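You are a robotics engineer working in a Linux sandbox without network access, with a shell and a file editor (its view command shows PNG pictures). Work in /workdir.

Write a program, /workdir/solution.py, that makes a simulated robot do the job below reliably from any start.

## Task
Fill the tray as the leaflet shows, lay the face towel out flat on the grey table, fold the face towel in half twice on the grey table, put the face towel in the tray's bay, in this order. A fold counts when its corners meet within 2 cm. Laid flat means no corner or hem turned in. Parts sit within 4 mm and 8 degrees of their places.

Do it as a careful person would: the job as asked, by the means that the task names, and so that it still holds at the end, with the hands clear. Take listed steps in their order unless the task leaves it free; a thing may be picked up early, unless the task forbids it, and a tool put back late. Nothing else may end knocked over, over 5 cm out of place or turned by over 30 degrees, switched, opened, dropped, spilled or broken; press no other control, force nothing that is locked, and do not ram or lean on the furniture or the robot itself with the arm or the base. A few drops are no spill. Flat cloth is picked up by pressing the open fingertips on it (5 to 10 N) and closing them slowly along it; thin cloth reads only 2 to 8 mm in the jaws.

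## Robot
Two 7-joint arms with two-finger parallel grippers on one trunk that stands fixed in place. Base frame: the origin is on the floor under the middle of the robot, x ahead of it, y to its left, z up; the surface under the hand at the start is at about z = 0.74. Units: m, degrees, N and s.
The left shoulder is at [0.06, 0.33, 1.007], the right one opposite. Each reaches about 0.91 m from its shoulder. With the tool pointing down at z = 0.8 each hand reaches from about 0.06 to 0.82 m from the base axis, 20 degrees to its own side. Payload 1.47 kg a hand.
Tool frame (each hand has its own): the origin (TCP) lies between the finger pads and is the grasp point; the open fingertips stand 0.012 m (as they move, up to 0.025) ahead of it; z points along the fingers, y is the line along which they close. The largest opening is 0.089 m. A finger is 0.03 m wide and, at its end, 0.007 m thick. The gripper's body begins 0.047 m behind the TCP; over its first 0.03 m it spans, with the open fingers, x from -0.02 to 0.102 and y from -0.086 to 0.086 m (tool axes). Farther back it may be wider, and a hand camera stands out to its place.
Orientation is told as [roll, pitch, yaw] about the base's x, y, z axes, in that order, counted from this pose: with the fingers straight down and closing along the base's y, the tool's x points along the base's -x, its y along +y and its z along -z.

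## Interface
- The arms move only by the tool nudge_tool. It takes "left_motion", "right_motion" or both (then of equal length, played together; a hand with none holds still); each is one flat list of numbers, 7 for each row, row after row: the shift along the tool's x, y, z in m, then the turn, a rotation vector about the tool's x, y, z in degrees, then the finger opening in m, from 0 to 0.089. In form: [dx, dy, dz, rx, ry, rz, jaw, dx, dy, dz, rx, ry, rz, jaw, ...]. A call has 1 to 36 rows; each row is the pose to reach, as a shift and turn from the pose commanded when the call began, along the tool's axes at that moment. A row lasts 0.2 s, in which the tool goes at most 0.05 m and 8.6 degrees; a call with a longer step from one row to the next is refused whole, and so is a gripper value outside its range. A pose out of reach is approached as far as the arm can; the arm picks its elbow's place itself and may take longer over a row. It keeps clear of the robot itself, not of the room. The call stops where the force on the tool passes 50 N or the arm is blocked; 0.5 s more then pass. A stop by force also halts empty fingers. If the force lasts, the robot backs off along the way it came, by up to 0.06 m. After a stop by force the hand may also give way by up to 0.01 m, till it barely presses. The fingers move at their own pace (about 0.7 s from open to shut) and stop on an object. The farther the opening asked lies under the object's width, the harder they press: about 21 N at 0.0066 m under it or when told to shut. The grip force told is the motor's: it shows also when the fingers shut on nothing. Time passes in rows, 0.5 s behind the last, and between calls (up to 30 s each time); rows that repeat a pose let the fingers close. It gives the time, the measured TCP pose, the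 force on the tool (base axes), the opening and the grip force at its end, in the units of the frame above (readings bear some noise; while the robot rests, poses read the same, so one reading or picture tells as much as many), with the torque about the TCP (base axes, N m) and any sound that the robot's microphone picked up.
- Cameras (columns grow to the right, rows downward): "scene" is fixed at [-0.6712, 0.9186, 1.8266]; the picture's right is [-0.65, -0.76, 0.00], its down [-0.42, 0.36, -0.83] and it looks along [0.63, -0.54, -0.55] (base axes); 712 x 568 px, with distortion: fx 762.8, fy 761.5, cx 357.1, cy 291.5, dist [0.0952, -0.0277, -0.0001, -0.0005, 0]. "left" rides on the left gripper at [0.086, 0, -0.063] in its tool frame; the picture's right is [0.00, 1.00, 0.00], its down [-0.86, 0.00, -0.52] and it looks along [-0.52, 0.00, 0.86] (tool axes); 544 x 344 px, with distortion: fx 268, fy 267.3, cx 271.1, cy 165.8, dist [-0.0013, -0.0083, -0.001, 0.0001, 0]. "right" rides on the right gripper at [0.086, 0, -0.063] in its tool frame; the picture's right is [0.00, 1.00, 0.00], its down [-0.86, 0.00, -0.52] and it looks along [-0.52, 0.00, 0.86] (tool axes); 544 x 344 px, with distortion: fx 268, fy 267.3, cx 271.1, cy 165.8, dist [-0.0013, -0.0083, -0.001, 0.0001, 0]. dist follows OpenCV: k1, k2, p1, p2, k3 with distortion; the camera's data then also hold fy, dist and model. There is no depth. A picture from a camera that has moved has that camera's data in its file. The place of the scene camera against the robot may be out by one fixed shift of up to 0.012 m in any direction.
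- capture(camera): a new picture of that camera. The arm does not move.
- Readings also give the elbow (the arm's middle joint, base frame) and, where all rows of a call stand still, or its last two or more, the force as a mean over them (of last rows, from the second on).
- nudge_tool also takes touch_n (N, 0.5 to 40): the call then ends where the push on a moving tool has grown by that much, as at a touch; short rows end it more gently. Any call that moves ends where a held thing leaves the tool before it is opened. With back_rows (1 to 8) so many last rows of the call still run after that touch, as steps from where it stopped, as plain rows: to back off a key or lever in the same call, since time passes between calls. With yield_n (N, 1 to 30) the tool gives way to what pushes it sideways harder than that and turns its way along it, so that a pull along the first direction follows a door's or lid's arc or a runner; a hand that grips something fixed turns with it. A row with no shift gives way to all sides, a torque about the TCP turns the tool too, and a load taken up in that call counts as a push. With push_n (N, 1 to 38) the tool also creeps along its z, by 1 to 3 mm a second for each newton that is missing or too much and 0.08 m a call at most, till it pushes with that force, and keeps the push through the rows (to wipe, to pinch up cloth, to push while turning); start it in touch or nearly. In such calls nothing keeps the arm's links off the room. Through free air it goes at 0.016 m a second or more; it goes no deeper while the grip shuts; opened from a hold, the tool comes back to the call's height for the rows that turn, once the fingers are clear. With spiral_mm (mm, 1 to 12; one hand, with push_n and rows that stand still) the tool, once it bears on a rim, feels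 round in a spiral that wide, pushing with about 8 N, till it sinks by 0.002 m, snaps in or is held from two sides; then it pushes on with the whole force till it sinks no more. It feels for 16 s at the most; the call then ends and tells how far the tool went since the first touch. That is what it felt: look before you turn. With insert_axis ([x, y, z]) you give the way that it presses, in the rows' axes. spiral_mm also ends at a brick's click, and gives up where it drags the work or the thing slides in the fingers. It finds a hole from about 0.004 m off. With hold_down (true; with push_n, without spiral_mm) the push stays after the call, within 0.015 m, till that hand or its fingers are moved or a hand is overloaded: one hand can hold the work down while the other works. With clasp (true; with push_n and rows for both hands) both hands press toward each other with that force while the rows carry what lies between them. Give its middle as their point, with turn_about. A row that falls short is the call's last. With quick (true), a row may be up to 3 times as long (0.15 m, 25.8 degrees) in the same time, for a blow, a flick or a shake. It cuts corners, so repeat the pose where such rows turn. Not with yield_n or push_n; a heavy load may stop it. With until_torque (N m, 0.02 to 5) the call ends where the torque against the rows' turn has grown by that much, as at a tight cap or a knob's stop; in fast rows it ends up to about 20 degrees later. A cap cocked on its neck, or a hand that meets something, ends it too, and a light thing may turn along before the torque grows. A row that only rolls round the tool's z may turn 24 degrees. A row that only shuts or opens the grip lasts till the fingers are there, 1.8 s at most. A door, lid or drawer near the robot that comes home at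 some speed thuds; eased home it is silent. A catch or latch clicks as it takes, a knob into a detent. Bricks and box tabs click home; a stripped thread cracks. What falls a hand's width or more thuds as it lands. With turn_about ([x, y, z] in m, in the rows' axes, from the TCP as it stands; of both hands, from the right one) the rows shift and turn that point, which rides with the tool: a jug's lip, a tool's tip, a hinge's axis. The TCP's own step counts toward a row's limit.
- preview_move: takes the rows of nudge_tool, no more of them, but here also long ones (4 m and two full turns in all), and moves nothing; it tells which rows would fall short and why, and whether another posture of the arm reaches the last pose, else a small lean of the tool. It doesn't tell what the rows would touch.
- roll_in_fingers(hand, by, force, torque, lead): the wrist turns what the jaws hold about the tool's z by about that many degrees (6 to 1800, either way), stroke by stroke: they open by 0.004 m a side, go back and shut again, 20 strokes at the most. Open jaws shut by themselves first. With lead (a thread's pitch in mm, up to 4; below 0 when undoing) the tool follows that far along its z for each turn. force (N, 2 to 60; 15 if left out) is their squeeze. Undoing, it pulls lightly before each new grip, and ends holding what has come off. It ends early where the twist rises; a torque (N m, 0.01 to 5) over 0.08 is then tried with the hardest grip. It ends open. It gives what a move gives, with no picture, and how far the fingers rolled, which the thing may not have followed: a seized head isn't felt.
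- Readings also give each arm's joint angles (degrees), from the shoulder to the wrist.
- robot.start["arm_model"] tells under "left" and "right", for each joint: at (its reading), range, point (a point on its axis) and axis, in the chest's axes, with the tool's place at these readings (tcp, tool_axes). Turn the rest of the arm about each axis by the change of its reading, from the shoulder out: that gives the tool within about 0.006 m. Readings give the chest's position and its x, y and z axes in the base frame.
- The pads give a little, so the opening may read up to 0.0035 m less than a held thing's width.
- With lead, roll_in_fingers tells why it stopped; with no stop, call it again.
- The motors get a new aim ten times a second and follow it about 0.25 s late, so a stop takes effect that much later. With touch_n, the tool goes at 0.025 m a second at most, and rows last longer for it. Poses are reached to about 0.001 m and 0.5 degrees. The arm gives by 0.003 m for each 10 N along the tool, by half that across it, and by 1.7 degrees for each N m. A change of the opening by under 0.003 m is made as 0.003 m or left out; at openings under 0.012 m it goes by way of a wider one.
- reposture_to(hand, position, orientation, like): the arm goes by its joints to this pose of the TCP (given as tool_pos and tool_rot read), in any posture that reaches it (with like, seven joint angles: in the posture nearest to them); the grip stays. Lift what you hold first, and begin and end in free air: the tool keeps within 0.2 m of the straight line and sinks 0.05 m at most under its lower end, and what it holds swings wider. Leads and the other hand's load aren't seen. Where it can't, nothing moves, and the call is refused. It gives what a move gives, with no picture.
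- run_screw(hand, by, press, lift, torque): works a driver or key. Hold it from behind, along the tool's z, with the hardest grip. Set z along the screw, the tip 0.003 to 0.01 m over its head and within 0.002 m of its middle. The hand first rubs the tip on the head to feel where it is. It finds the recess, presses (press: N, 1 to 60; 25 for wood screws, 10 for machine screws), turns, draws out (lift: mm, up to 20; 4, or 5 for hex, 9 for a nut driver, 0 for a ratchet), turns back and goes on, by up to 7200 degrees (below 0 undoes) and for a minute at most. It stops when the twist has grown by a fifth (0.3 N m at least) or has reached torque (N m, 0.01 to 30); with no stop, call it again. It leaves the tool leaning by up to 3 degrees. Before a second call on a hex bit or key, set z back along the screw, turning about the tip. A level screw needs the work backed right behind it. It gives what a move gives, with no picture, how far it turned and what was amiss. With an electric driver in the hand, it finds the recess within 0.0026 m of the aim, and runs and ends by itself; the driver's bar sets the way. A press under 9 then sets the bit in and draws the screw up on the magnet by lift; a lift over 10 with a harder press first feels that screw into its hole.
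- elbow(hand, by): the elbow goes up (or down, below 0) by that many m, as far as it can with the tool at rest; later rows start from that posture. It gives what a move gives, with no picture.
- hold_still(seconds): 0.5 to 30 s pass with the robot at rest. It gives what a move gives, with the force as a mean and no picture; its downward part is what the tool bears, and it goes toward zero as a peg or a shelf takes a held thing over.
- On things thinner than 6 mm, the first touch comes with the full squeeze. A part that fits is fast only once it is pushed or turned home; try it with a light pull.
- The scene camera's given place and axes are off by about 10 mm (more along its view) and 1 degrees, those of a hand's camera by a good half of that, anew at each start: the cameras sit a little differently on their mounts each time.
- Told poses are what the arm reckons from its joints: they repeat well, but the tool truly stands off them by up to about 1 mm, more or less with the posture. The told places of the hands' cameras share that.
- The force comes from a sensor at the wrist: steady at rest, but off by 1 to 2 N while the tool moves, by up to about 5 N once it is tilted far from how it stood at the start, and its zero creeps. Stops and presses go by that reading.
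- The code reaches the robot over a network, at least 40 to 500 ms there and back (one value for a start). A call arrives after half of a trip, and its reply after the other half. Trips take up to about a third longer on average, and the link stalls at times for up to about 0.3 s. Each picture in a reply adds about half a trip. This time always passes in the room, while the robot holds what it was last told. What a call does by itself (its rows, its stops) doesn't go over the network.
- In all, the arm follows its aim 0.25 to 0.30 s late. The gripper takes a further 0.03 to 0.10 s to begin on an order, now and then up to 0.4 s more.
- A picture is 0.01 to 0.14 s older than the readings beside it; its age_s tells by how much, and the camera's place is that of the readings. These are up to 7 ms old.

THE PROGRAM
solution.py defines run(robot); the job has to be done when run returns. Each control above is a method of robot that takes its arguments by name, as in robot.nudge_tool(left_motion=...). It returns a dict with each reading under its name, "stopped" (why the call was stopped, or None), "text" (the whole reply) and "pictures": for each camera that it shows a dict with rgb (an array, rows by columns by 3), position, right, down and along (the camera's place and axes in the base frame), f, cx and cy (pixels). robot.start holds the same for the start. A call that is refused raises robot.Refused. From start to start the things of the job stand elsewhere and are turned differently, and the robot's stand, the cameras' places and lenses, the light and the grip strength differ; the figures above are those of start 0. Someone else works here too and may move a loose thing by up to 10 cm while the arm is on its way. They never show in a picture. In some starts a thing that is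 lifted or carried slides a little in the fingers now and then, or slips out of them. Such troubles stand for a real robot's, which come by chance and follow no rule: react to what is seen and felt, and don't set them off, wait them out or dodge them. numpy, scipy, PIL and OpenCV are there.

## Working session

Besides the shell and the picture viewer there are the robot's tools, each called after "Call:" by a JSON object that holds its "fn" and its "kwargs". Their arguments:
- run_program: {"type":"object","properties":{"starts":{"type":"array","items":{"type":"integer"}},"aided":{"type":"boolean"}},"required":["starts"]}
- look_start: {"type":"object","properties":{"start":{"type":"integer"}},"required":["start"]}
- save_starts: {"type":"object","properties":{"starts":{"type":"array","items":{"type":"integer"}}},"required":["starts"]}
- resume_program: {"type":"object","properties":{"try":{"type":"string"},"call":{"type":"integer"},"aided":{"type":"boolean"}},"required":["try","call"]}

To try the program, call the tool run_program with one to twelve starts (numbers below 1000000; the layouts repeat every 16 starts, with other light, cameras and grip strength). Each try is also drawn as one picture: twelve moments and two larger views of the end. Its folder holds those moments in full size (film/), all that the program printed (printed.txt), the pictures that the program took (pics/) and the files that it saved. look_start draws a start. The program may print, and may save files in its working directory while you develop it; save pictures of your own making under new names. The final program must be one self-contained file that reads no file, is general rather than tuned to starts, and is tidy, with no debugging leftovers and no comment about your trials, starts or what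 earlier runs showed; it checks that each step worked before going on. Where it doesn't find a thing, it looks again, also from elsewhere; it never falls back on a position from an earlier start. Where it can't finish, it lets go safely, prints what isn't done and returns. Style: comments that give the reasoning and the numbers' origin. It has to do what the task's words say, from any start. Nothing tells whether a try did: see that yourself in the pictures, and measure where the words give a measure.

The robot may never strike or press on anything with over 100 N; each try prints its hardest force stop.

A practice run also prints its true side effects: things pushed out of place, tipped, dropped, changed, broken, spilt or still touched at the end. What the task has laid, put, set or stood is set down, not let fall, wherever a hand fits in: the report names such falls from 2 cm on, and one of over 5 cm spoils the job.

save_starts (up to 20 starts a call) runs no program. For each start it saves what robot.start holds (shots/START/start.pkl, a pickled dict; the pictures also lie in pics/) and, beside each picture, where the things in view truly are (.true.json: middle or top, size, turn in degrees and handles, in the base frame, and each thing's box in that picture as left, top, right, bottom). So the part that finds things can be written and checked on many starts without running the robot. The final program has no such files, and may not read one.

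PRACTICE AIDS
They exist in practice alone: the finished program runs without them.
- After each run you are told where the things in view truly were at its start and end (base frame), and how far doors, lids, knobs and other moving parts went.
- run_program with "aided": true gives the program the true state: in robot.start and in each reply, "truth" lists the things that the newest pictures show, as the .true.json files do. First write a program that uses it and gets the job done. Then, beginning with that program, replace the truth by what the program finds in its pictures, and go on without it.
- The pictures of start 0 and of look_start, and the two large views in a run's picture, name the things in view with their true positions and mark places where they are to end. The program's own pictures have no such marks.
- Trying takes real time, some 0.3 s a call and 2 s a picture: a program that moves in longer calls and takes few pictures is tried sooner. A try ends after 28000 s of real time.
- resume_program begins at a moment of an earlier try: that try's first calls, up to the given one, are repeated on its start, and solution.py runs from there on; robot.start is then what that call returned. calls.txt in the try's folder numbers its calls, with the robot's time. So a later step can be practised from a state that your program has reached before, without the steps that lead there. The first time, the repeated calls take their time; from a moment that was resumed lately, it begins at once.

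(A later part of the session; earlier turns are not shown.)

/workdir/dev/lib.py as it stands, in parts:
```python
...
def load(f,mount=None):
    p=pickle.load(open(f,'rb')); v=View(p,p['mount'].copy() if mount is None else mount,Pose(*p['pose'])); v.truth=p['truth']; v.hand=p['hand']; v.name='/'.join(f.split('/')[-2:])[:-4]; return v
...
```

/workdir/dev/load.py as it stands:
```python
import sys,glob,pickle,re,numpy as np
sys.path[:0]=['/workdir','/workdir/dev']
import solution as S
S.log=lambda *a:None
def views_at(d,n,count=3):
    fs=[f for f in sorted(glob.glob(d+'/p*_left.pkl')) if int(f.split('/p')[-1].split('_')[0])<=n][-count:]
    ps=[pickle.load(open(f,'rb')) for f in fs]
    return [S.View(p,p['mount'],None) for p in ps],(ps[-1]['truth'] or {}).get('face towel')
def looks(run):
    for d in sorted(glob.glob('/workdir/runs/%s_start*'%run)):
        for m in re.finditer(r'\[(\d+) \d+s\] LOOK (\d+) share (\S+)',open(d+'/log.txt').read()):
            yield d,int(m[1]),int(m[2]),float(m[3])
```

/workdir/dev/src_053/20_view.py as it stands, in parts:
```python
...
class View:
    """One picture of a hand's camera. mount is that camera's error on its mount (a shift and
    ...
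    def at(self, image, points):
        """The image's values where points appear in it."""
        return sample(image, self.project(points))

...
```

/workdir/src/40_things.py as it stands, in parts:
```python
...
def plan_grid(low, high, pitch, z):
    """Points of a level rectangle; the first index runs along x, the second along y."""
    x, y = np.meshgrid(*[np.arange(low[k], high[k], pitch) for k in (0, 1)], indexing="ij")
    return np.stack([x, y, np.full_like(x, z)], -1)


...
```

Call:
{"fn": "run_program", "kwargs": {"starts": [1329,1346,1366,1383,1404,1423,1428,1440], "aided": true}}

```text
start 1329: the program ran to its end; ended at 753 s after 368 calls; force stops 0; side effects: none; picture: runs/056_start1329/film.png
truly, at the start (base frame, m): small soap dish middle [0.73, -0.233, 0.751], turned 152.0 degrees; bath foam bottle middle [0.642, -0.333, 0.782], turned -134.0 degrees; lip balm stick middle [0.431, -0.398, 0.771], turned -15.0 degrees; body oil bottle middle [0.346, -0.281, 0.776], turned -133.0 degrees; foot soak jar middle [0.454, -0.317, 0.766], turned -40.0 degrees; round guest soap middle [0.371, -0.397, 0.751], turned 55.0 degrees; face towel middle [0.505, 0.151, 0.761], its own corners [[0.489, 0.205, 0.743], [0.401, 0.146, 0.743], [0.629, 0.029, 0.753], [0.518, 0.242, 0.783]], 31% lying open; grey table top [0.62, 0.109, 0.74], turned 90.0 degrees; tray's bay top [0.411, -0.117, 0.746], turned 90.0 degrees; guest tray middle [0.445, -0.116, 0.751], turned -90.0 degrees; leaflet middle [0.806, 0.139, 0.873], turned -97.0 degrees
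truly, at the end (base frame, m): small soap dish middle [0.557, -0.035, 0.757], turned -14.0 degrees; bath foam bottle middle [0.558, -0.088, 0.788], turned -135.0 degrees; lip balm stick middle [0.557, -0.129, 0.777], turned 14.0 degrees; body oil bottle middle [0.557, -0.165, 0.782], turned -138.0 degrees; foot soak jar middle [0.555, -0.209, 0.772], turned -114.0 degrees; round guest soap middle [0.523, -0.432, 0.76], turned -156.0 degrees; face towel middle [0.505, 0.151, 0.761], its own corners [[0.489, 0.205, 0.743], [0.401, 0.146, 0.743], [0.629, 0.029, 0.753], [0.518, 0.242, 0.783]], 31% lying open; grey table top [0.62, 0.109, 0.74], turned 90.0 degrees; tray's bay top [0.414, -0.117, 0.746], turned 90.0 degrees; guest tray middle [0.448, -0.117, 0.751], turned -90.0 degrees; leaflet middle [0.806, 0.139, 0.873], turned -97.0 degrees

start 1346: the program ran to its end; ended at 1134 s after 478 calls; force stops 0; side effects: none; picture: runs/056_start1346/film.png
truly, at the start (base frame, m): small soap dish middle [0.514, -0.401, 0.751], turned 129.0 degrees; bath foam bottle middle [0.452, -0.537, 0.782], turned -12.0 degrees; lip balm stick middle [0.512, -0.47, 0.771], turned 152.0 degrees; body oil bottle middle [0.387, -0.453, 0.776], turned 102.0 degrees; foot soak jar middle [0.742, -0.279, 0.766], turned -107.0 degrees; round guest soap middle [0.381, -0.379, 0.751], turned -74.0 degrees; face towel middle [0.498, 0.092, 0.761], its own corners [[0.476, 0.124, 0.743], [0.392, 0.055, 0.743], [0.601, -0.023, 0.743], [0.494, 0.173, 0.786]], 35% lying open; grey table top [0.67, 0.009, 0.74], turned 90.0 degrees; tray's bay top [0.461, -0.216, 0.746], turned 90.0 degrees; guest tray middle [0.495, -0.216, 0.751], turned -90.0 degrees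; leaflet middle [0.803, 0.013, 0.873], turned -96.0 degrees
truly, at the end (base frame, m): small soap dish middle [0.629, -0.142, 0.757], turned 56.0 degrees; bath foam bottle middle [0.395, -0.178, 0.761], turned 177.0 degrees; lip balm stick middle [0.634, -0.212, 0.766], turned 31.0 degrees; foot soak jar middle [0.621, -0.317, 0.772], turned -87.0 degrees; round guest soap middle [0.63, -0.14, 0.771], turned 136.0 degrees; face towel middle [0.498, 0.092, 0.761], its own corners [[0.476, 0.124, 0.743], [0.392, 0.055, 0.743], [0.601, -0.023, 0.743], [0.494, 0.173, 0.786]], 35% lying open; grey table top [0.67, 0.009, 0.74], turned 90.0 degrees; tray's bay top [0.482, -0.219, 0.746], turned 87.0 degrees; guest tray middle [0.516, -0.221, 0.751], turned -93.0 degrees

start 1366: the program ran to its end; ended at 732 s after 431 calls; force stops 0; side effects: none; picture: runs/056_start1366/film.png
truly, at the start (base frame, m): small soap dish middle [0.75, -0.361, 0.751], turned -162.0 degrees; bath foam bottle middle [0.88, -0.253, 0.782], turned 1.0 degrees; lip balm stick middle [0.53, -0.309, 0.771], turned -5.0 degrees; body oil bottle middle [0.587, -0.323, 0.776], turned -175.0 degrees; foot soak jar middle [0.646, -0.356, 0.766], turned 121.0 degrees; round guest soap middle [0.709, -0.251, 0.751], turned 60.0 degrees; face towel middle [0.633, 0.264, 0.757], its own corners [[0.599, 0.331, 0.743], [0.51, 0.251, 0.743], [0.748, 0.189, 0.743], [0.751, 0.354, 0.745]], 41% lying open; grey table top [0.77, 0.159, 0.74], turned 90.0 degrees; tray's bay top [0.561, -0.066, 0.746], turned 90.0 degrees; guest tray middle [0.595, -0.066, 0.751], turned -90.0 degrees
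truly, at the end (base frame, m): small soap dish middle [0.703, 0.018, 0.757], turned 36.0 degrees; bath foam bottle middle [0.703, -0.036, 0.788], turned 12.0 degrees; lip balm stick middle [0.702, -0.075, 0.777], turned -42.0 degrees; body oil bottle middle [0.702, -0.112, 0.782], turned -167.0 degrees; foot soak jar middle [0.669, -0.386, 0.759], turned 85.0 degrees; round guest soap middle [0.703, 0.02, 0.771], turned -71.0 degrees; face towel middle [0.633, 0.264, 0.757], its own corners [[0.599, 0.331, 0.743], [0.51, 0.251, 0.743], [0.748, 0.189, 0.743], [0.751, 0.354, 0.745]], 41% lying open; grey table top [0.77, 0.159, 0.74], turned 90.0 degrees; tray's bay top [0.56, -0.066, 0.746], turned 90.0 degrees; guest tray middle [0.594, -0.066, 0.751], turned -90.0 degrees; leaflet middle [0.9, 0.139, 0.873], turned -89.0 degrees

start 1383: the program ran to its end; ended at 739 s after 362 calls; force stops 0; side effects: none; picture: runs/056_start1383/film.png
truly, at the start (base frame, m): small soap dish middle [0.424, -0.503, 0.751], turned -169.0 degrees; bath foam bottle middle [0.48, -0.323, 0.782], turned -130.0 degrees; lip balm stick middle [0.423, -0.39, 0.771], turned -169.0 degrees; body oil bottle middle [0.723, -0.313, 0.776], turned -108.0 degrees; foot soak jar middle [0.69, -0.395, 0.766], turned 2.0 degrees; round guest soap middle [0.596, -0.454, 0.751], turned 25.0 degrees; face towel middle [0.612, 0.215, 0.758], its own corners [[0.515, 0.24, 0.743], [0.516, 0.151, 0.743], [0.772, 0.202, 0.743], [0.574, 0.317, 0.748]], 38% lying open; grey table top [0.72, 0.059, 0.74], turned 90.0 degrees; tray's bay top [0.511, -0.166, 0.746], turned 90.0 degrees; guest tray middle [0.545, -0.166, 0.751], turned -90.0 degrees
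truly, at the end (base frame, m): small soap dish middle [0.653, -0.081, 0.757], turned 64.0 degrees; bath foam bottle middle [0.653, -0.135, 0.788], turned -139.0 degrees; lip balm stick middle [0.653, -0.175, 0.777], turned -153.0 degrees; body oil bottle middle [0.652, -0.211, 0.782], turned -112.0 degrees; foot soak jar middle [0.652, -0.256, 0.772], turned 16.0 degrees; round guest soap middle [0.444, -0.524, 0.76], turned 47.0 degrees; face towel middle [0.612, 0.215, 0.758], its own corners [[0.515, 0.24, 0.743], [0.516, 0.151, 0.743], [0.772, 0.202, 0.743], [0.574, 0.317, 0.748]], 38% lying open; grey table top [0.72, 0.059, 0.74], turned 90.0 degrees; tray's bay top [0.511, -0.165, 0.746], turned 90.0 degrees; guest tray middle [0.545, -0.165, 0.751], turned -90.0 degrees; leaflet middle [0.918, -0.001, 0.873], turned -81.0 degrees

start 1404: the program ran to its end; ended at 384 s after 166 calls; force stops 0; side effects: none; picture: runs/056_start1404/film.png
truly, at the start (base frame, m): small soap dish middle [0.449, -0.489, 0.751], turned -14.0 degrees; bath foam bottle middle [0.477, -0.58, 0.782], turned 180.0 degrees; lip balm stick middle [0.389, -0.558, 0.771], turned 37.0 degrees; body oil bottle middle [0.37, -0.476, 0.776], turned 45.0 degrees; foot soak jar middle [0.682, -0.385, 0.766], turned -78.0 degrees; round guest soap middle [0.62, -0.423, 0.751], turned 89.0 degrees; face towel middle [0.507, 0.048, 0.759], its own corners [[0.474, 0.109, 0.743], [0.386, 0.036, 0.743], [0.632, -0.03, 0.743], [0.571, 0.157, 0.745]], 38% lying open; grey table top [0.62, -0.041, 0.74], turned 90.0 degrees; tray's bay top [0.411, -0.267, 0.746], turned 90.0 degrees; guest tray middle [0.445, -0.266, 0.751], turned -90.0 degrees; leaflet middle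 [0.788, -0.074, 0.873], turned -81.0 degrees
truly, at the end (base frame, m): small soap dish middle [0.559, -0.199, 0.757], turned 16.0 degrees; bath foam bottle middle [0.477, -0.58, 0.782], turned 180.0 degrees; lip balm stick middle [0.389, -0.558, 0.771], turned 37.0 degrees; body oil bottle middle [0.37, -0.476, 0.776], turned 45.0 degrees; foot soak jar middle [0.682, -0.385, 0.766], turned -78.0 degrees; round guest soap middle [0.62, -0.423, 0.751], turned 89.0 degrees; face towel middle [0.507, 0.048, 0.759], its own corners [[0.474, 0.109, 0.743], [0.386, 0.036, 0.743], [0.632, -0.03, 0.743], [0.571, 0.157, 0.745]], 38% lying open; grey table top [0.62, -0.041, 0.74], turned 90.0 degrees; tray's bay top [0.414, -0.276, 0.746], turned 87.0 degrees; guest tray middle [0.448, -0.278, 0.751], turned -93.0 degrees

start 1423: the program ran to its end; ended at 899 s after 381 calls; force stops 0; side effects: none; picture: runs/056_start1423/film.png
truly, at the start (base frame, m): small soap dish middle [0.478, -0.232, 0.751], turned -169.0 degrees; bath foam bottle middle [0.737, -0.329, 0.782], turned 107.0 degrees; lip balm stick middle [0.7, -0.274, 0.771], turned -161.0 degrees; body oil bottle middle [0.734, -0.127, 0.776], turned 38.0 degrees; foot soak jar middle [0.697, -0.428, 0.766], turned -167.0 degrees; round guest soap middle [0.54, -0.308, 0.751], turned -91.0 degrees; face towel middle [0.601, 0.304, 0.758], its own corners [[0.56, 0.377, 0.743], [0.485, 0.288, 0.743], [0.735, 0.198, 0.743], [0.623, 0.429, 0.744]], 42% lying open; grey table top [0.72, 0.159, 0.74], turned 90.0 degrees; tray's bay top [0.511, -0.066, 0.746], turned 90.0 degrees; guest tray middle [0.545, -0.066, 0.751], turned -90.0 degrees; ball roller middle [0.52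, -1.005, 0.758], turned -90.0 degrees
truly, at the end (base frame, m): small soap dish middle [0.654, 0.017, 0.757], turned -32.0 degrees; bath foam bottle middle [0.655, -0.036, 0.788], turned -178.0 degrees; lip balm stick middle [0.655, -0.077, 0.777], turned 124.0 degrees; body oil bottle middle [0.654, -0.112, 0.782], turned 84.0 degrees; foot soak jar middle [0.655, -0.158, 0.772], turned -20.0 degrees; round guest soap middle [0.507, -0.348, 0.76], turned 38.0 degrees; face towel middle [0.601, 0.304, 0.758], its own corners [[0.56, 0.377, 0.743], [0.485, 0.288, 0.743], [0.735, 0.198, 0.743], [0.623, 0.429, 0.744]], 42% lying open; grey table top [0.72, 0.159, 0.74], turned 90.0 degrees; tray's bay top [0.512, -0.066, 0.746], turned 90.0 degrees; guest tray middle [0.546, -0.066, 0.751], turned -90.0 degrees; leaflet middle [0.914, 0.1, 0.873], turned -100.0 degrees

start 1428: the program ran to its end; ended at 517 s after 285 calls; force stops 0; side effects: none; picture: runs/056_start1428/film.png
truly, at the start (base frame, m): small soap dish middle [0.347, -0.463, 0.751], turned -158.0 degrees; bath foam bottle middle [0.471, -0.324, 0.782], turned 50.0 degrees; lip balm stick middle [0.635, -0.459, 0.771], turned -105.0 degrees; body oil bottle middle [0.744, -0.301, 0.776], turned 115.0 degrees; foot soak jar middle [0.396, -0.385, 0.766], turned -176.0 degrees; round guest soap middle [0.582, -0.417, 0.751], turned 75.0 degrees; face towel middle [0.489, 0.144, 0.758], its own corners [[0.453, 0.208, 0.743], [0.371, 0.123, 0.743], [0.61, 0.029, 0.743], [0.518, 0.266, 0.745]], 43% lying open; grey table top [0.62, 0.059, 0.74], turned 90.0 degrees; tray's bay top [0.411, -0.167, 0.746], turned 90.0 degrees; guest tray middle [0.445, -0.166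, 0.751], turned -90.0 degrees
truly, at the end (base frame, m): small soap dish middle [0.563, -0.061, 0.757], turned 119.0 degrees; bath foam bottle middle [0.562, -0.114, 0.788], turned 72.0 degrees; lip balm stick middle [0.563, -0.154, 0.777], turned 58.0 degrees; body oil bottle middle [0.562, -0.191, 0.782], turned -158.0 degrees; foot soak jar middle [0.563, -0.236, 0.772], turned 109.0 degrees; round guest soap middle [0.562, -0.061, 0.771], turned 131.0 degrees; face towel middle [0.489, 0.144, 0.758], its own corners [[0.453, 0.208, 0.743], [0.371, 0.123, 0.743], [0.61, 0.029, 0.743], [0.518, 0.266, 0.745]], 43% lying open; grey table top [0.62, 0.059, 0.74], turned 90.0 degrees; tray's bay top [0.421, -0.144, 0.746], turned 90.0 degrees; guest tray middle [0.455, -0.144, 0.751], turned -90.0 degrees; leaflet middle [0.783, 0.049, 0.873], turned -94.0 degrees

start 1440: the program ran to its end; ended at 884 s after 369 calls; force stops 0; side effects: none; picture: runs/056_start1440/film.png
truly, at the start (base frame, m): small soap dish middle [0.271, -0.368, 0.751], turned 2.0 degrees; bath foam bottle middle [0.435, -0.279, 0.782], turned 3.0 degrees; lip balm stick middle [0.355, -0.342, 0.771], turned -43.0 degrees; body oil bottle middle [0.233, -0.275, 0.776], turned 54.0 degrees; foot soak jar middle [0.532, -0.431, 0.766], turned -95.0 degrees; round guest soap middle [0.541, -0.295, 0.751], turned -22.0 degrees; face towel middle [0.396, 0.225, 0.757], its own corners [[0.352, 0.264, 0.743], [0.299, 0.169, 0.743], [0.554, 0.208, 0.743], [0.37, 0.334, 0.751]], 40% lying open; grey table top [0.57, 0.109, 0.74], turned 90.0 degrees; tray's bay top [0.361, -0.117, 0.746], turned 90.0 degrees; guest tray middle [0.395, -0.117, 0.751], turned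 -90.0 degrees; leaflet middle [0.727, 0.175, 0.873], turned -86.0 degrees
truly, at the end (base frame, m): small soap dish middle [0.503, -0.035, 0.757], turned -64.0 degrees; bath foam bottle middle [0.504, -0.087, 0.788], turned 70.0 degrees; lip balm stick middle [0.503, -0.128, 0.777], turned -81.0 degrees; body oil bottle middle [0.504, -0.165, 0.782], turned -89.0 degrees; foot soak jar middle [0.503, -0.21, 0.772], turned -167.0 degrees; round guest soap middle [0.372, -0.496, 0.76], turned 179.0 degrees; face towel middle [0.396, 0.225, 0.757], its own corners [[0.352, 0.264, 0.743], [0.299, 0.169, 0.743], [0.554, 0.208, 0.743], [0.37, 0.334, 0.751]], 40% lying open; tray's bay top [0.361, -0.117, 0.746], turned 90.0 degrees; guest tray middle [0.395, -0.117, 0.751], turned -90.0 degrees; leaflet middle [0.727, 0.175, 0.873], turned -86.0 degrees
```

```bash
cd /workdir; for d in runs/056_start*; do echo "== $d"; grep -hE "DROPPED|RECOVERED|UNFINISHED|CHECK" $d/log.txt | cut -c1-120; done; sed -n '/DROPPED soap [012]/,/UNFINISHED/p' runs/056_start1329/log.txt | cut -c1-330 | head -30
```

```text
== runs/056_start1329
[31 66s] DROPPED soap dish 1 ([-0.005, -0.132, 0.025], 38)
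[60 128s] RECOVERED soap dish 62 s
[70 141s] DROPPED soap 0 ([-0.002, -0.139, 0.02], 93)
[220 491s] UNFINISHED the soap could not be set into its place
[231 510s] DROPPED foot soak jar 0 ([0.009, -0.055, 0.025], 90)
[262 584s] RECOVERED foot soak jar 75 s
[272 598s] DROPPED lip balm 2 ([0.1, -0.017, 0.048], 0)
[288 620s] RECOVERED lip balm 22 s
[298 632s] DROPPED body oil 1 ([-0.003, -0.063, 0.019], 90)
[325 679s] RECOVERED body oil 47 s
[335 694s] DROPPED bath foam 1 ([-0.023, -0.187, 0.017], 88)
[368 753s] RECOVERED bath foam 59 s
[368 753s] CHECK False
== runs/056_start1346
[34 88s] DROPPED soap dish 1 ([-0.017, -0.096, 0.028], 27)
[62 155s] RECOVERED soap dish 66 s
[72 172s] DROPPED soap 0 ([-0.008, -0.139, 0.02], 93)
[190 433s] RECOVERED soap 260 s
[200 453s] DROPPED foot soak jar 1 ([-0.046, -0.053, 0.025], 90)
[250 566s] RECOVERED foot soak jar 113 s
[260 582s] DROPPED lip balm 1 ([-0.046, -0.148, 0.01], 90)
[293 655s] RECOVERED lip balm 73 s
[303 673s] DROPPED body oil 2 ([0.108, -0.029, 0.041], 39)
[327 737s] UNFINISHED the right arm cannot get to [ 0.92 -0.36  0.77]
[338 759s] DROPPED bath foam 2 ([-0.123, 0.036, 0.021], 90)
[477 1127s] UNFINISHED the bath foam could not be set into its place
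[478 1134s] CHECK False
== runs/056_start1366
[34 71s] DROPPED soap dish 0 ([-0.022, -0.097, 0.027], 25)
[62 130s] RECOVERED soap dish 58 s
[72 143s] DROPPED soap 2 ([0.118, 0.06, 0.039], 0)
[98 191s] RECOVERED soap 48 s
[108 205s] DROPPED foot soak jar 1 ([-0.014, -0.172, 0.019], 90)
[288 496s] UNFINISHED the foot soak jar could not be set into its place
[299 514s] DROPPED lip balm 0 ([-0.035, -0.069, 0.016], 90)
[329 568s] RECOVERED lip balm 54 s
[339 581s] DROPPED body oil 0 ([-0.033, -0.17, 0.014], 94)
[367 630s] RECOVERED body oil 49 s
[377 646s] DROPPED bath foam 0 ([-0.051, -0.053, 0.021], 90)
[431 732s] RECOVERED bath foam 85 s
[431 732s] CHECK False
== runs/056_start1383
[34 77s] DROPPED soap dish 0 ([-0.004, -0.093, 0.026], 22)
[60 130s] RECOVERED soap dish 53 s
[70 145s] DROPPED soap 0 ([-0.032, -0.082, 0.026], 93)
[223 505s] UNFINISHED the soap could not be set into its place
[234 524s] DROPPED foot soak jar 2 ([0.096, -0.1, 0.043], 0)
[250 547s] RECOVERED foot soak jar 23 s
[260 564s] DROPPED lip balm 2 ([0.108, -0.011, 0.037], 0)
[276 587s] RECOVERED lip balm 23 s
[286 602s] DROPPED body oil 2 ([0.176, -0.055, 0.02], 110)
[324 674s] RECOVERED body oil 73 s
[334 688s] DROPPED bath foam 0 ([-0.042, -0.054, 0.021], 90)
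[362 739s] RECOVERED bath foam 51 s
[362 739s] CHECK False
== runs/056_start1404
[31 71s] DROPPED soap dish 2 ([0.1, 0.082, 0.023], 15)
[165 380s] UNFINISHED the soap dish could not be set into its place
[166 384s] CHECK False
== runs/056_start1423
[32 77s] DROPPED soap dish 0 ([-0.024, -0.094, 0.027], 24)
[62 153s] RECOVERED soap dish 76 s
[72 170s] DROPPED soap 0 ([-0.049, -0.076, 0.026], 93)
[225 574s] UNFINISHED the soap could not be set into its place
[236 597s] DROPPED foot soak jar 1 ([0.014, -0.052, 0.025], 90)
[279 694s] RECOVERED foot soak jar 97 s
[289 712s] DROPPED lip balm 0 ([-0.042, -0.149, 0.02], 68)
[331 805s] RECOVERED lip balm 93 s
[341 821s] DROPPED body oil 2 ([0.106, -0.047, 0.042], 0)
[355 848s] RECOVERED body oil 27 s
[365 867s] DROPPED bath foam 2 ([0.096, 0.021, 0.059], 0)
[381 898s] RECOVERED bath foam 31 s
[381 898s] CHECK False
== runs/056_start1428
[31 65s] DROPPED soap dish 1 ([-0.023, -0.099, 0.028], 27)
[61 128s] RECOVERED soap dish 63 s
[71 143s] DROPPED soap 1 ([0.062, 0.09, 0.026], 43)
[132 251s] RECOVERED soap 108 s
[142 265s] DROPPED foot soak jar 1 ([-0.058, -0.055, 0.025], 90)
[168 315s] RECOVERED foot soak jar 50 s
[178 329s] DROPPED lip balm 2 ([0.12, -0.029, 0.027], 89)
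[204 375s] RECOVERED lip balm 46 s
[214 390s] DROPPED body oil 2 ([0.098, -0.056, 0.053], 0)
[230 422s] RECOVERED body oil 32 s
[240 435s] DROPPED bath foam 0 ([0.021, -0.052, 0.021], 90)
[280 510s] RECOVERED bath foam 75 s
[285 517s] CHECK True
== runs/056_start1440
[43 106s] DROPPED soap dish 0 ([-0.034, -0.099, 0.028], 29)
[71 174s] RECOVERED soap dish 69 s
[84 200s] DROPPED soap 0 ([-0.013, -0.081, 0.026], 93)
[231 590s] UNFINISHED the soap could not be set into its place
[242 614s] DROPPED foot soak jar 0 ([0.014, -0.056, 0.025], 90)
[268 672s] RECOVERED foot soak jar 58 s
[278 688s] DROPPED lip balm 0 ([-0.04, -0.149, 0.01], 90)
[306 750s] RECOVERED lip balm 62 s
[316 770s] DROPPED body oil 0 ([-0.011, -0.154, 0.013], 90)
[344 834s] RECOVERED body oil 64 s
[354 853s] DROPPED bath foam 2 ([0.098, 0.022, 0.059], 0)
[369 883s] RECOVERED bath foam 30 s
[369 883s] CHECK False
[70 141s] DROPPED soap 0 ([-0.002, -0.139, 0.02], 93)
[74 145s] closely soap [0.446, -0.258, 0.762] False [[0.447, -0.257, 0.762]]
[74 145s] rescue 0.002 [0.451, -0.261, 0.742] [0.0, 0.0, -1.0] 0.041 [0.527, -0.437, 0.742] [0.0, 0.0, -1.0] {'name': 'round guest soap', 'centre': [0.445, -0.256, 0.76], 'size': [0.041, 0.041, 0.023], 'yaw': -3.0, 'tilt': 93, 'foot_top_z': [0.732, 0.788]}
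[86 176s] closely soap [0.529, -0.443, 0.762] False [[0.527, -0.441, 0.762]]
[86 176s] rescue 0.004 [0.527, -0.441, 0.742] [0.0, 0.0, -1.0] 0.041 [0.527, -0.437, 0.742] [0.0, 0.0, -1.0] {'name': 'round guest soap', 'centre': [0.526, -0.441, 0.76], 'size': [0.041, 0.041, 0.023], 'yaw': 159.0, 'tilt': 93, 'foot_top_z': [0.732, 0.788]}
[98 202s] closely soap [0.528, -0.438, 0.762] False [[0.528, -0.439, 0.762]]
[98 202s] rescue 0.004 [0.528, -0.439, 0.742] [0.0, 0.0, -1.0] 0.041 [0.527, -0.437, 0.742] [0.0, 0.0, -1.0] {'name': 'round guest soap', 'centre': [0.528, -0.437, 0.76], 'size': [0.041, 0.041, 0.023], 'yaw': -64.0, 'tilt': 93, 'foot_top_z': [0.732, 0.788]}
[107 228s] UNWIND right [-130.3, 37.8, 117.4, 146.8, -62.4, 35.6, 44.2]
[109 233s]   unwound right [-11.3, -19.2, -1.3, 122.4, -0.5, 76.8, 0.5]
[113 237s] closely soap [0.527, -0.437, 0.762] False [[0.526, -0.438, 0.762]]
[113 237s] rescue 0.004 [0.526, -0.438, 0.742] [0.0, 0.0, -1.0] 0.041 [0.527, -0.437, 0.742] [0.0, 0.0, -1.0] {'name': 'round guest soap', 'centre': [0.526, -0.436, 0.76], 'size': [0.041, 0.041, 0.023], 'yaw': 72.0, 'tilt': 93, 'foot_top_z': [0.732, 0.788]}
[125 264s] closely soap [0.527, -0.438, 0.762] False [[0.527, -0.437, 0.762]]
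[125 264s] rescue 0.004 [0.527, -0.437, 0.742] [0.0, 0.0, -1.0] 0.041 [0.527, -0.437, 0.742] [0.0, 0.0, -1.0] {'name': 'round guest soap', 'centre': [0.527, -0.437, 0.76], 'size': [0.041, 0.041, 0.023], 'yaw': -152.0, 'tilt': 93, 'foot_top_z': [0.732, 0.788]}
[129 278s] grip failed True 0.0228
[134 286s] closely soap [0.527, -0.437, 0.762] False [[0.528, -0.435, 0.762]]
[134 286s] rescue 0.004 [0.529, -0.437, 0.742] [0.0, 0.0, -1.0] 0.041 [0.527, -0.437, 0.742] [0.0, 0.0, -1.0] {'name': 'round guest soap', 'centre': [0.527, -0.436, 0.76], 'size': [0.041, 0.041, 0.023], 'yaw': -157.0, 'tilt': 93, 'foot_top_z': [0.732, 0.788]}
[138 299s] grip failed True 0.0228
[143 308s] closely soap [0.529, -0.437, 0.762] False [[0.527, -0.437, 0.762]]
[143 308s] rescue 0.004 [0.529, -0.437, 0.742] [0.0, 0.0, -1.0] 0.041 [0.527, -0.437, 0.742] [0.0, 0.0, -1.0] {'name': 'round guest soap', 'centre': [0.527, -0.437, 0.76], 'size': [0.041, 0.041, 0.023], 'yaw': -156.0, 'tilt': 93, 'foot_top_z': [0.732, 0.788]}
[147 320s] grip failed True 0.0228
[152 329s] closely soap [0.528, -0.437, 0.762] False [[0.528, -0.436, 0.762]]
[152 329s] rescue 0.004 [0.528, -0.436, 0.742] [0.0, 0.0, -1.0] 0.041 [0.527, -0.437, 0.742] [0.0, 0.0, -1.0] {'name': 'round guest soap', 'centre': [0.527, -0.437, 0.76], 'size': [0.041, 0.041, 0.023], 'yaw': -156.0, 'tilt': 93, 'foot_top_z': [0.732, 0.788]}
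[156 341s] grip failed True 0.0228
[161 350s] closely soap [0.526, -0.436, 0.762] False [[0.527, -0.437, 0.762]]
[161 350s] rescue 0.004 [0.527, -0.436, 0.742] [0.0, 0.0, -1.0] 0.041 [0.527, -0.437, 0.742] [0.0, 0.0, -1.0] {'name': 'round guest soap', 'centre': [0.526, -0.436, 0.76], 'size': [0.041, 0.041, 0.023], 'yaw': -156.0, 'tilt': 93, 'foot_top_z': [0.732, 0.788]}
[165 363s] grip failed True 0.0228
[170 372s] closely soap [0.528, -0.436, 0.762] False [[0.527, -0.436, 0.762]]
[170 372s] rescue 0.004 [0.527, -0.436, 0.742] [0.0, 0.0, -1.0] 0.041 [0.527, -0.437, 0.742] [0.0, 0.0, -1.0] {'name': 'round guest soap', 'centre': [0.526, -0.436, 0.76], 'size': [0.041, 0.041, 0.023], 'yaw': -157.0, 'tilt': 93, 'foot_top_z': [0.732, 0.788]}
[174 384s] grip failed True 0.0228
[179 393s] closely soap [0.527, -0.435, 0.762] False [[0.525, -0.436, 0.762]]
```

```bash
cd /workdir; f() { sed -n "/$2/,/UNFINISHED/p" runs/056_start$1/log.txt | sed -E "s/'name': '[^']*', //; s/'size': \[[^]]*\], //; s/, 'foot_top_z.*//" | cut -c1-230 | head -$3; echo; }; f 1366 "DROPPED foot" 26; f 1404 "DROPPED soap dish" 30; f 1346 "DROPPED body" 20;
```

```text
[108 205s] DROPPED foot soak jar 1 ([-0.014, -0.172, 0.019], 90)
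[112 210s] closely foot soak jar [0.578, -0.23, 0.762] False [[0.58, -0.227, 0.762]]
[112 210s] lying foot soak jar 0.79 [0.581, -0.231, 0.759] 90
[112 210s] rescue 0.004 [0.581, -0.231, 0.742] [0.0, 0.0, -1.0] 0.038 [0.676, -0.386, 0.742] [0.0, 0.0, -1.0] {'centre': [0.581, -0.238, 0.759], 'yaw': -179.0, 'tilt': 90
[124 236s] closely foot soak jar [0.675, -0.383, 0.762] False [[0.678, -0.383, 0.762]]
[124 236s] lying foot soak jar 0.78 [0.672, -0.383, 0.759] 174
[124 236s] rescue 0.004 [0.672, -0.383, 0.742] [0.0, 0.0, -1.0] 0.038 [0.676, -0.386, 0.742] [0.0, 0.0, -1.0] {'centre': [0.669, -0.383, 0.759], 'yaw': 85.0, 'tilt': 90
[136 254s] closely foot soak jar [0.68, -0.386, 0.762] False [[0.681, -0.386, 0.762]]
[136 254s] lying foot soak jar 0.77 [0.675, -0.386, 0.759] 0
[136 254s] rescue 0.004 [0.675, -0.386, 0.742] [0.0, 0.0, -1.0] 0.038 [0.676, -0.386, 0.742] [0.0, 0.0, -1.0] {'centre': [0.671, -0.386, 0.759], 'yaw': 85.0, 'tilt': 90
[148 274s] closely foot soak jar [0.682, -0.385, 0.762] False [[0.682, -0.388, 0.762]]
[148 274s] lying foot soak jar 0.76 [0.677, -0.386, 0.759] 174
[148 274s] rescue 0.004 [0.677, -0.386, 0.742] [0.0, 0.0, -1.0] 0.038 [0.676, -0.386, 0.742] [0.0, 0.0, -1.0] {'centre': [0.672, -0.386, 0.759], 'yaw': 85.0, 'tilt': 90
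[160 292s] closely foot soak jar [0.682, -0.385, 0.762] False [[0.682, -0.384, 0.762]]
[160 292s] lying foot soak jar 0.75 [0.676, -0.386, 0.759] 0
[160 292s] rescue 0.004 [0.676, -0.386, 0.742] [0.0, 0.0, -1.0] 0.038 [0.676, -0.386, 0.742] [0.0, 0.0, -1.0] {'centre': [0.672, -0.385, 0.759], 'yaw': 86.0, 'tilt': 90
[172 311s] closely foot soak jar [0.681, -0.387, 0.762] False [[0.682, -0.386, 0.762]]
[172 311s] lying foot soak jar 0.77 [0.676, -0.386, 0.759] 0
[172 311s] rescue 0.004 [0.676, -0.386, 0.742] [0.0, 0.0, -1.0] 0.038 [0.676, -0.386, 0.742] [0.0, 0.0, -1.0] {'centre': [0.672, -0.386, 0.759], 'yaw': 86.0, 'tilt': 90
[184 330s] closely foot soak jar [0.68, -0.385, 0.762] False [[0.681, -0.386, 0.762]]
[184 330s] lying foot soak jar 0.77 [0.676, -0.385, 0.759] 0
[184 330s] rescue 0.004 [0.676, -0.385, 0.742] [0.0, 0.0, -1.0] 0.038 [0.676, -0.386, 0.742] [0.0, 0.0, -1.0] {'centre': [0.672, -0.385, 0.759], 'yaw': 86.0, 'tilt': 90
[196 348s] closely foot soak jar [0.682, -0.386, 0.762] False [[0.683, -0.387, 0.762]]
[196 348s] lying foot soak jar 0.76 [0.677, -0.387, 0.759] 174
[196 348s] rescue 0.004 [0.677, -0.387, 0.742] [0.0, 0.0, -1.0] 0.038 [0.676, -0.386, 0.742] [0.0, 0.0, -1.0] {'centre': [0.673, -0.386, 0.759], 'yaw': 86.0, 'tilt': 90
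[208 367s] closely foot soak jar [0.679, -0.385, 0.762] False [[0.678, -0.386, 0.762]]

[31 71s] DROPPED soap dish 2 ([0.1, 0.082, 0.023], 15)
[33 74s] plan soap dish 0.015 0
[34 77s] UNWIND right [136.2, -30.2, -112.6, 115.0, -33.2, 57.3, 23.5]
[36 82s]   unwound right [18.4, -19.4, -1.4, 121.6, -0.5, 77.7, 0.5]
[38 84s] seen soap dish [0.545, -0.184, 0.746] share 0.53 true-est [-1.4, -0.1, 5.8] tilt 15 yaw -163
[38 84s] rescue -0.006 [0.545, -0.184, 0.774] [0.37, 0.21, -0.91] 0.056 [0.465, -0.466, 0.748] [-0.36, -0.22, -0.91] {'centre': [0.544, -0.184, 0.763], 'yaw': 32.0, 'tilt': 15
[43 94s] STOP stopped in row 2 (right hand): the held thing left the tool; the commanded pose is now the measured one
[47 98s] plan soap dish 0.015 0
[49 102s] seen soap dish [0.55, -0.183, 0.746] share 0.53 true-est [-2.1, -0.7, 5.8] tilt 13 yaw -163
[49 102s] rescue -0.006 [0.55, -0.183, 0.774] [0.37, 0.21, -0.91] 0.056 [0.465, -0.466, 0.748] [-0.36, -0.22, -0.91] {'centre': [0.548, -0.184, 0.763], 'yaw': 24.0, 'tilt': 13
[53 110s] grip failed True 0.0
[58 117s] closely soap dish [0.562, -0.201, 0.762] False [[0.566, -0.2, 0.762]]
[58 117s] rescue -0.001 [0.558, -0.202, 0.776] [-0.0, -0.42, -0.91] 0.056 [0.585, -0.526, 0.748] [0.15, 0.4, -0.91] {'centre': [0.56, -0.204, 0.757], 'yaw': 6.0, 'tilt': 0
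[62 129s] grip failed True 0.0
[67 138s] closely soap dish [0.558, -0.2, 0.762] False [[0.565, -0.198, 0.762]]
[67 138s] rescue -0.001 [0.557, -0.199, 0.776] [-0.0, -0.42, -0.91] 0.056 [0.585, -0.526, 0.748] [0.15, 0.4, -0.91] {'centre': [0.558, -0.201, 0.757], 'yaw': 9.0, 'tilt': 0
[71 151s] grip failed True 0.0
[76 160s] closely soap dish [0.557, -0.199, 0.762] False [[0.564, -0.197, 0.762]]
[76 160s] rescue -0.001 [0.557, -0.198, 0.776] [-0.0, -0.42, -0.91] 0.056 [0.585, -0.526, 0.748] [0.15, 0.4, -0.91] {'centre': [0.558, -0.2, 0.757], 'yaw': 9.0, 'tilt': 0
[80 173s] grip failed True 0.0
[85 183s] closely soap dish [0.558, -0.199, 0.762] False [[0.564, -0.196, 0.762]]
[85 183s] rescue -0.001 [0.558, -0.2, 0.776] [-0.0, -0.42, -0.91] 0.056 [0.585, -0.526, 0.748] [0.15, 0.4, -0.91] {'centre': [0.557, -0.201, 0.757], 'yaw': 9.0, 'tilt': 0
[89 195s] grip failed True 0.0
[94 204s] closely soap dish [0.56, -0.198, 0.762] False [[0.564, -0.197, 0.762]]
[94 204s] rescue -0.001 [0.559, -0.199, 0.776] [-0.0, -0.42, -0.91] 0.056 [0.585, -0.526, 0.748] [0.15, 0.4, -0.91] {'centre': [0.559, -0.199, 0.757], 'yaw': 12.0, 'tilt': 0
[98 216s] grip failed True 0.0
[103 226s] closely soap dish [0.558, -0.199, 0.762] False [[0.566, -0.196, 0.762]]
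[103 226s] rescue -0.001 [0.559, -0.199, 0.776] [-0.0, -0.42, -0.91] 0.056 [0.585, -0.526, 0.748] [0.15, 0.4, -0.91] {'centre': [0.559, -0.199, 0.757], 'yaw': 11.0, 'tilt': 0
[107 238s] grip failed True 0.0
[112 248s] closely soap dish [0.559, -0.198, 0.762] False [[0.566, -0.195, 0.762]]

[303 673s] DROPPED body oil 2 ([0.108, -0.029, 0.041], 39)
[305 678s] plan body oil 0.0002 0
[307 684s] seen body oil [0.603, -0.236, 0.758] share 0.00 true-est [0.3, -11.1, -13.1] tilt 39 yaw -100
[311 691s] closely body oil [0.603, -0.258, 0.762] False [[0.602, -0.255, 0.762]]
[311 691s] lying body oil 0.67 [0.602, -0.255, 0.771] 87
[311 691s] rescue -0.001 [0.602, -0.255, 0.776] [0.02, 0.42, -0.91] 0.026 [0.575, -0.418, 0.748] [-0.21, 0.36, -0.91] {'centre': [0.603, -0.247, 0.781], 'yaw': -164.0, 'tilt': 39
[316 704s] STOP stopped in row 4 (right hand): the held thing left the tool; the commanded pose is now the measured one
[323 721s] STOP stopped in row 18 (right hand): the arm was blocked (forearm on something outside); the commanded pose is now the measured one
[324 722s] STOP stopped in row 4 (right hand): the arm was blocked (forearm on something outside); the commanded pose is now the measured one
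[324 722s] UNWIND right [-27.6, 93.1, 71.9, 64.2, -12.8, -40.0, -66.0]
[326 733s]   unwound right [-3.4, -19.3, 1.1, 122.4, 0.3, 76.9, -0.3]
[327 737s] STOP stopped in row 15 (right hand): the arm was blocked (hand on something outside); the commanded pose is now the measured one
[327 737s] TEXT right hand out of reach, approached as far as the arm can: row 15 (row 15: the arm is stretched; short by 0.011 m and 0.0 degrees) [-2.2, 68.9, 0.0, 74.7, -0.2, -45.6, 0.2]
[327 737s] UNFINISHED the right arm cannot get to [ 0.92 -0.36  0.77]
```

```bash
cd /workdir; f() { sed -n "/$2/,/$4/p" runs/056_start$1/log.txt | sed -E "s/'name': '[^']*', //; s/'size': \[[^]]*\], //; s/, 'foot_top_z.*//" | cut -c1-230 | head -$3; echo; }; f 1346 "DROPPED bath" 22 UNFIN; f 1428 "DROPPED soap 1" 30 RECOV;  f 1346 "DROPPED foot" 22 RECOV; f 1423 "DROPPED foot" 12 RECOV; grep -h track runs/056_start1346/log.txt | tr '\n' ' ' | cut -c1-900
```

```text
[338 759s] DROPPED bath foam 2 ([-0.123, 0.036, 0.021], 90)
[344 771s] closely bath foam [0.368, -0.186, 0.762] False [[0.372, -0.164, 0.762]]
[344 771s] lying bath foam 0.82 [0.371, -0.174, 0.761] 87
[344 771s] rescue -0.007 [0.371, -0.174, 0.76] [0.04, 0.82, -0.57] 0.03 [0.454, -0.537, 0.773] [-0.51, 0.27, -0.82] {'centre': [0.372, -0.182, 0.761], 'yaw': 178.0, 'tilt': 90
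[348 787s] grip failed True 0.0365
[355 803s] closely bath foam [0.373, -0.181, 0.762] False [[0.372, -0.162, 0.762]]
[355 803s] lying bath foam 0.8 [0.372, -0.174, 0.761] 87
[355 803s] rescue -0.0075 [0.372, -0.174, 0.77] [0.04, 0.82, -0.57] 0.03 [0.454, -0.537, 0.773] [-0.51, 0.27, -0.82] {'centre': [0.373, -0.181, 0.761], 'yaw': 178.0, 'tilt': 90
[359 818s] grip failed True 0.0365
[364 827s] closely bath foam [0.374, -0.163, 0.762] False [[0.374, -0.163, 0.762]]
[364 827s] lying bath foam 0.84 [0.372, -0.175, 0.761] 87
[364 827s] rescue -0.0075 [0.372, -0.175, 0.77] [0.04, 0.82, -0.57] 0.03 [0.454, -0.537, 0.773] [-0.51, 0.27, -0.82] {'centre': [0.375, -0.181, 0.761], 'yaw': 178.0, 'tilt': 90
[368 842s] grip failed True 0.0365
[373 850s] closely bath foam [0.374, -0.162, 0.762] False [[0.375, -0.162, 0.762]]
[373 850s] lying bath foam 0.84 [0.373, -0.174, 0.761] 87
[373 850s] rescue -0.0075 [0.373, -0.174, 0.77] [0.04, 0.82, -0.57] 0.03 [0.454, -0.537, 0.773] [-0.51, 0.27, -0.82] {'centre': [0.375, -0.181, 0.761], 'yaw': 178.0, 'tilt': 90
[377 866s] grip failed True 0.0365
[382 874s] closely bath foam [0.376, -0.159, 0.762] False [[0.376, -0.162, 0.762]]
[382 874s] lying bath foam 0.84 [0.374, -0.174, 0.761] 87
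[382 874s] rescue -0.0075 [0.374, -0.174, 0.77] [0.04, 0.82, -0.57] 0.03 [0.454, -0.537, 0.773] [-0.51, 0.27, -0.82] {'centre': [0.376, -0.181, 0.761], 'yaw': 178.0, 'tilt': 90
[386 889s] grip failed True 0.0365
[391 898s] closely bath foam [0.378, -0.158, 0.762] False [[0.378, -0.162, 0.762]]

[71 143s] DROPPED soap 1 ([0.062, 0.09, 0.026], 43)
[73 145s] plan soap -0.0052 0
[74 149s] UNWIND right [145.9, -38.4, -105.8, 112.3, -42.1, 62.9, 38.7]
[76 153s]   unwound right [30.5, -19.3, -0.7, 120.9, -0.3, 78.5, 0.4]
[78 155s] seen soap [0.506, -0.076, 0.746] share 0.69 true-est [-0.5, 0.3, 9.2] tilt 43 yaw -160
[78 155s] rescue -0.006 [0.506, -0.076, 0.774] [0.37, 0.21, -0.91] 0.041 [0.405, -0.486, 0.748] [-0.38, -0.18, -0.91] {'centre': [0.506, -0.076, 0.766], 'yaw': 111.0, 'tilt': 43
[82 163s] grip failed True 0.0
[85 166s] plan soap -0.0012 0
[87 170s] seen soap [0.505, -0.064, 0.746] share 0.69 true-est [0.8, 0.7, 7.2] tilt 26 yaw 161
[87 170s] rescue -0.0032 [0.497, -0.064, 0.754] [0.42, -0.0, -0.91] 0.041 [0.405, -0.486, 0.748] [-0.38, -0.18, -0.91] {'centre': [0.506, -0.063, 0.764], 'yaw': 110.0, 'tilt': 26
[91 183s] grip failed True 0.0468
[94 187s] plan soap -0.0031 0
[96 190s] seen soap [0.505, -0.068, 0.746] share 0.59 true-est [0.4, -0.4, 7.2] tilt 25 yaw 171
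[96 190s] rescue -0.0059 [0.498, -0.064, 0.769] [0.37, -0.21, -0.91] 0.041 [0.405, -0.486, 0.748] [-0.11, 0.41, -0.91] {'centre': [0.505, -0.068, 0.764], 'yaw': 111.0, 'tilt': 25
[100 198s] grip failed True 0.0
[103 203s] plan soap -0.0047 0
[105 207s] seen soap [0.503, -0.096, 0.746] share 1.00 true-est [0.1, -0.4, 0.2] tilt 0 yaw 178
[110 213s] track 9 [-0.56, 10.94, -7.77]
[110 213s] in hand soap [0.552, -0.082, 0.81] share 0.00 true-est [-0.5, 0.0, 0.6] tilt 1 yaw -153
[110 213s] PUT BACK soap True False
[120 232s] closely soap [0.408, -0.484, 0.762] True []
[120 232s] plan soap 0.015 0
[122 234s] seen soap [0.407, -0.486, 0.74] share 1.00 true-est [-0.6, 0.2, 0.2] tilt 0 yaw 156
[127 244s] track 110 [0.39, -0.08, 0.07]
[127 244s] in hand soap [0.563, -0.061, 0.81] share 0.00 true-est [-0.3, 0.3, 1.1] tilt 1 yaw -152
[129 248s] touch [-0.2, -0.3, 0.3]
[132 251s] track 115 [-0.03, 0.35, -0.11]
[132 251s] placed soap [0.562, -0.062, 0.76] share 1.00 true-est [0.6, -0.1, 0.8] tilt 0 vs seat [-1.3, 0.0, 0.0]
[132 251s] RECOVERED soap 108 s

[200 453s] DROPPED foot soak jar 1 ([-0.046, -0.053, 0.025], 90)
[204 458s] closely foot soak jar [0.446, -0.274, 0.762] False [[0.445, -0.279, 0.762]]
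[204 458s] lying foot soak jar 0.85 [0.447, -0.279, 0.765] 90
[204 458s] rescue 0.008 [0.447, -0.279, 0.756] [-0.0, -0.5, -0.87] 0.038 [0.705, -0.54, 0.76] [0.82, -0.27, -0.5] {'centre': [0.449, -0.271, 0.765], 'yaw': 179.0, 'tilt': 90
[209 475s] STOP stopped in row 14 (right hand): the held thing left the tool; the commanded pose is now the measured one
[215 485s] closely foot soak jar [0.796, -0.595, 0.762] False [[0.798, -0.597, 0.762]]
[215 485s] lying foot soak jar 0.77 [0.8, -0.592, 0.759] 51
[215 485s] rescue 0.003 [0.803, -0.588, 0.748] [0.33, -0.27, -0.91] 0.052 [0.576, -0.538, 0.748] [0.16, 0.39, -0.91] {'centre': [0.804, -0.587, 0.759], 'yaw': -37.0, 'tilt': 90
[220 499s] STOP stopped in row 15 (right hand): the held thing left the tool; the commanded pose is now the measured one
[226 509s] closely foot soak jar [0.683, -0.565, 0.762] False [[0.683, -0.565, 0.762]]
[226 509s] lying foot soak jar 0.75 [0.681, -0.562, 0.759] 111
[226 509s] rescue 0.008 [0.681, -0.562, 0.75] [0.18, -0.47, -0.87] 0.038 [0.705, -0.54, 0.76] [0.82, -0.27, -0.5] {'centre': [0.68, -0.555, 0.759], 'yaw': 22.0, 'tilt': 90
[232 533s] STOP stopped in row 16 (right hand): the arm was blocked (forearm on something outside); the commanded pose is now the measured one
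[238 543s] plan foot soak jar 0.015 0
[240 548s] seen foot soak jar [0.697, -0.54, 0.74] share 1.00 true-est [0.7, 1.7, 0.0] tilt 0 yaw 162
[245 557s] track 111 [-0.17, -0.17, -0.11]
[245 557s] in hand foot soak jar [0.603, -0.31, 0.796] share 0.00 true-est [0.1, 0.2, 0.1] tilt 0 yaw -178
[247 562s] touch [0.4, 0.4, -0.0]
[250 566s] track 142 [0.13, -0.17, -0.01]
[250 566s] placed foot soak jar [0.604, -0.311, 0.746] share 0.97 true-est [0.1, 1.7, 0.0] tilt 0 vs seat [0.4, -0.5, 0.0]
[250 566s] RECOVERED foot soak jar 113 s

[236 597s] DROPPED foot soak jar 1 ([0.014, -0.052, 0.025], 90)
[240 604s] closely foot soak jar [0.562, -0.122, 0.762] False [[0.562, -0.126, 0.762]]
[240 604s] lying foot soak jar 0.83 [0.562, -0.126, 0.765] 90
[240 604s] rescue 0.008 [0.562, -0.126, 0.756] [-0.0, -0.5, -0.87] 0.038 [0.517, -0.388, 0.76] [0.86, -0.11, -0.5] {'centre': [0.561, -0.119, 0.765], 'yaw': 180.0, 'tilt': 90
[252 634s] closely foot soak jar [0.582, -0.406, 0.762] False [[0.582, -0.406, 0.762]]
[252 634s] lying foot soak jar 0.83 [0.581, -0.406, 0.759] 129
[252 634s] rescue 0.008 [0.581, -0.406, 0.75] [-0.31, 0.39, -0.87] 0.038 [0.517, -0.388, 0.76] [0.86, -0.11, -0.5] {'centre': [0.584, -0.41, 0.759], 'yaw': 39.0, 'tilt': 90
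[261 659s] UNWIND right [122.7, 31.7, -128.3, 149.6, 48.8, 30.6, -35.3]
[263 665s]   unwound right [-7.9, -19.2, 0.4, 122.4, 0.3, 76.9, -0.2]
[267 671s] plan foot soak jar 0.0134 0
[269 675s] seen foot soak jar [0.492, -0.389, 0.74] share 1.00 true-est [-0.2, -0.3, 0.0] tilt 0 yaw -108
[274 686s] track 87 [-0.26, -0.57, -0.01]

[57 146s] track 97 [0.58, -0.02, 0.08] [62 155s] track 117 [0.3, 0.01, 0.03] [185 424s] track 99 [0.06, -0.21, -0.01] [190 433s] track 127 [0.12, 0.06, 0.01] [245 557s] track 111 [-0.17, -0.17, -0.11] [250 566s] track 142 [0.13, -0.17, -0.01] [288 646s] track 121 [-0.01, 0.54, 0.01] [293 655s] track 100 [-0.06, -0.17, -0.02] 
```

```bash
cd /workdir; cat > tmp/v4.py <<'E'
import sys; sys.path[:0]=['/workdir/dev']
from load import *
import cv2
ims=[]
for d,n,c in (('1366',124,(.672,-.383)),('1366',136,(.675,-.386)),('1366',134,(.675,-.386)),('1329',74,(.445,-.256)),('1329',86,(.527,-.44)),('1329',84,(.527,-.44)),('1383',74,(.512,-.248)),('1329',96,(.527,-.44))):
    p=pickle.load(open('runs/056_start%s/p%03d_right.pkl'%(d,n),'rb')); v=S.View(p,p['mount'],None)
    g=S.plan_grid(np.array(c)-.05,np.array(c)+.05,.0004,.76)[::-1,::-1]
    im=np.stack([v.at(v.rgb[...,k],g) for k in (2,1,0)],-1); ims.append(np.clip(np.nan_to_num(im)*130,0,255).astype(np.uint8)[:250,:250])
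cv2.imwrite('tmp/a.png',np.vstack([np.hstack(ims[:4]),np.hstack(ims[4:])]))
E
python3 tmp/v4.py
```

```text
(no output)
```

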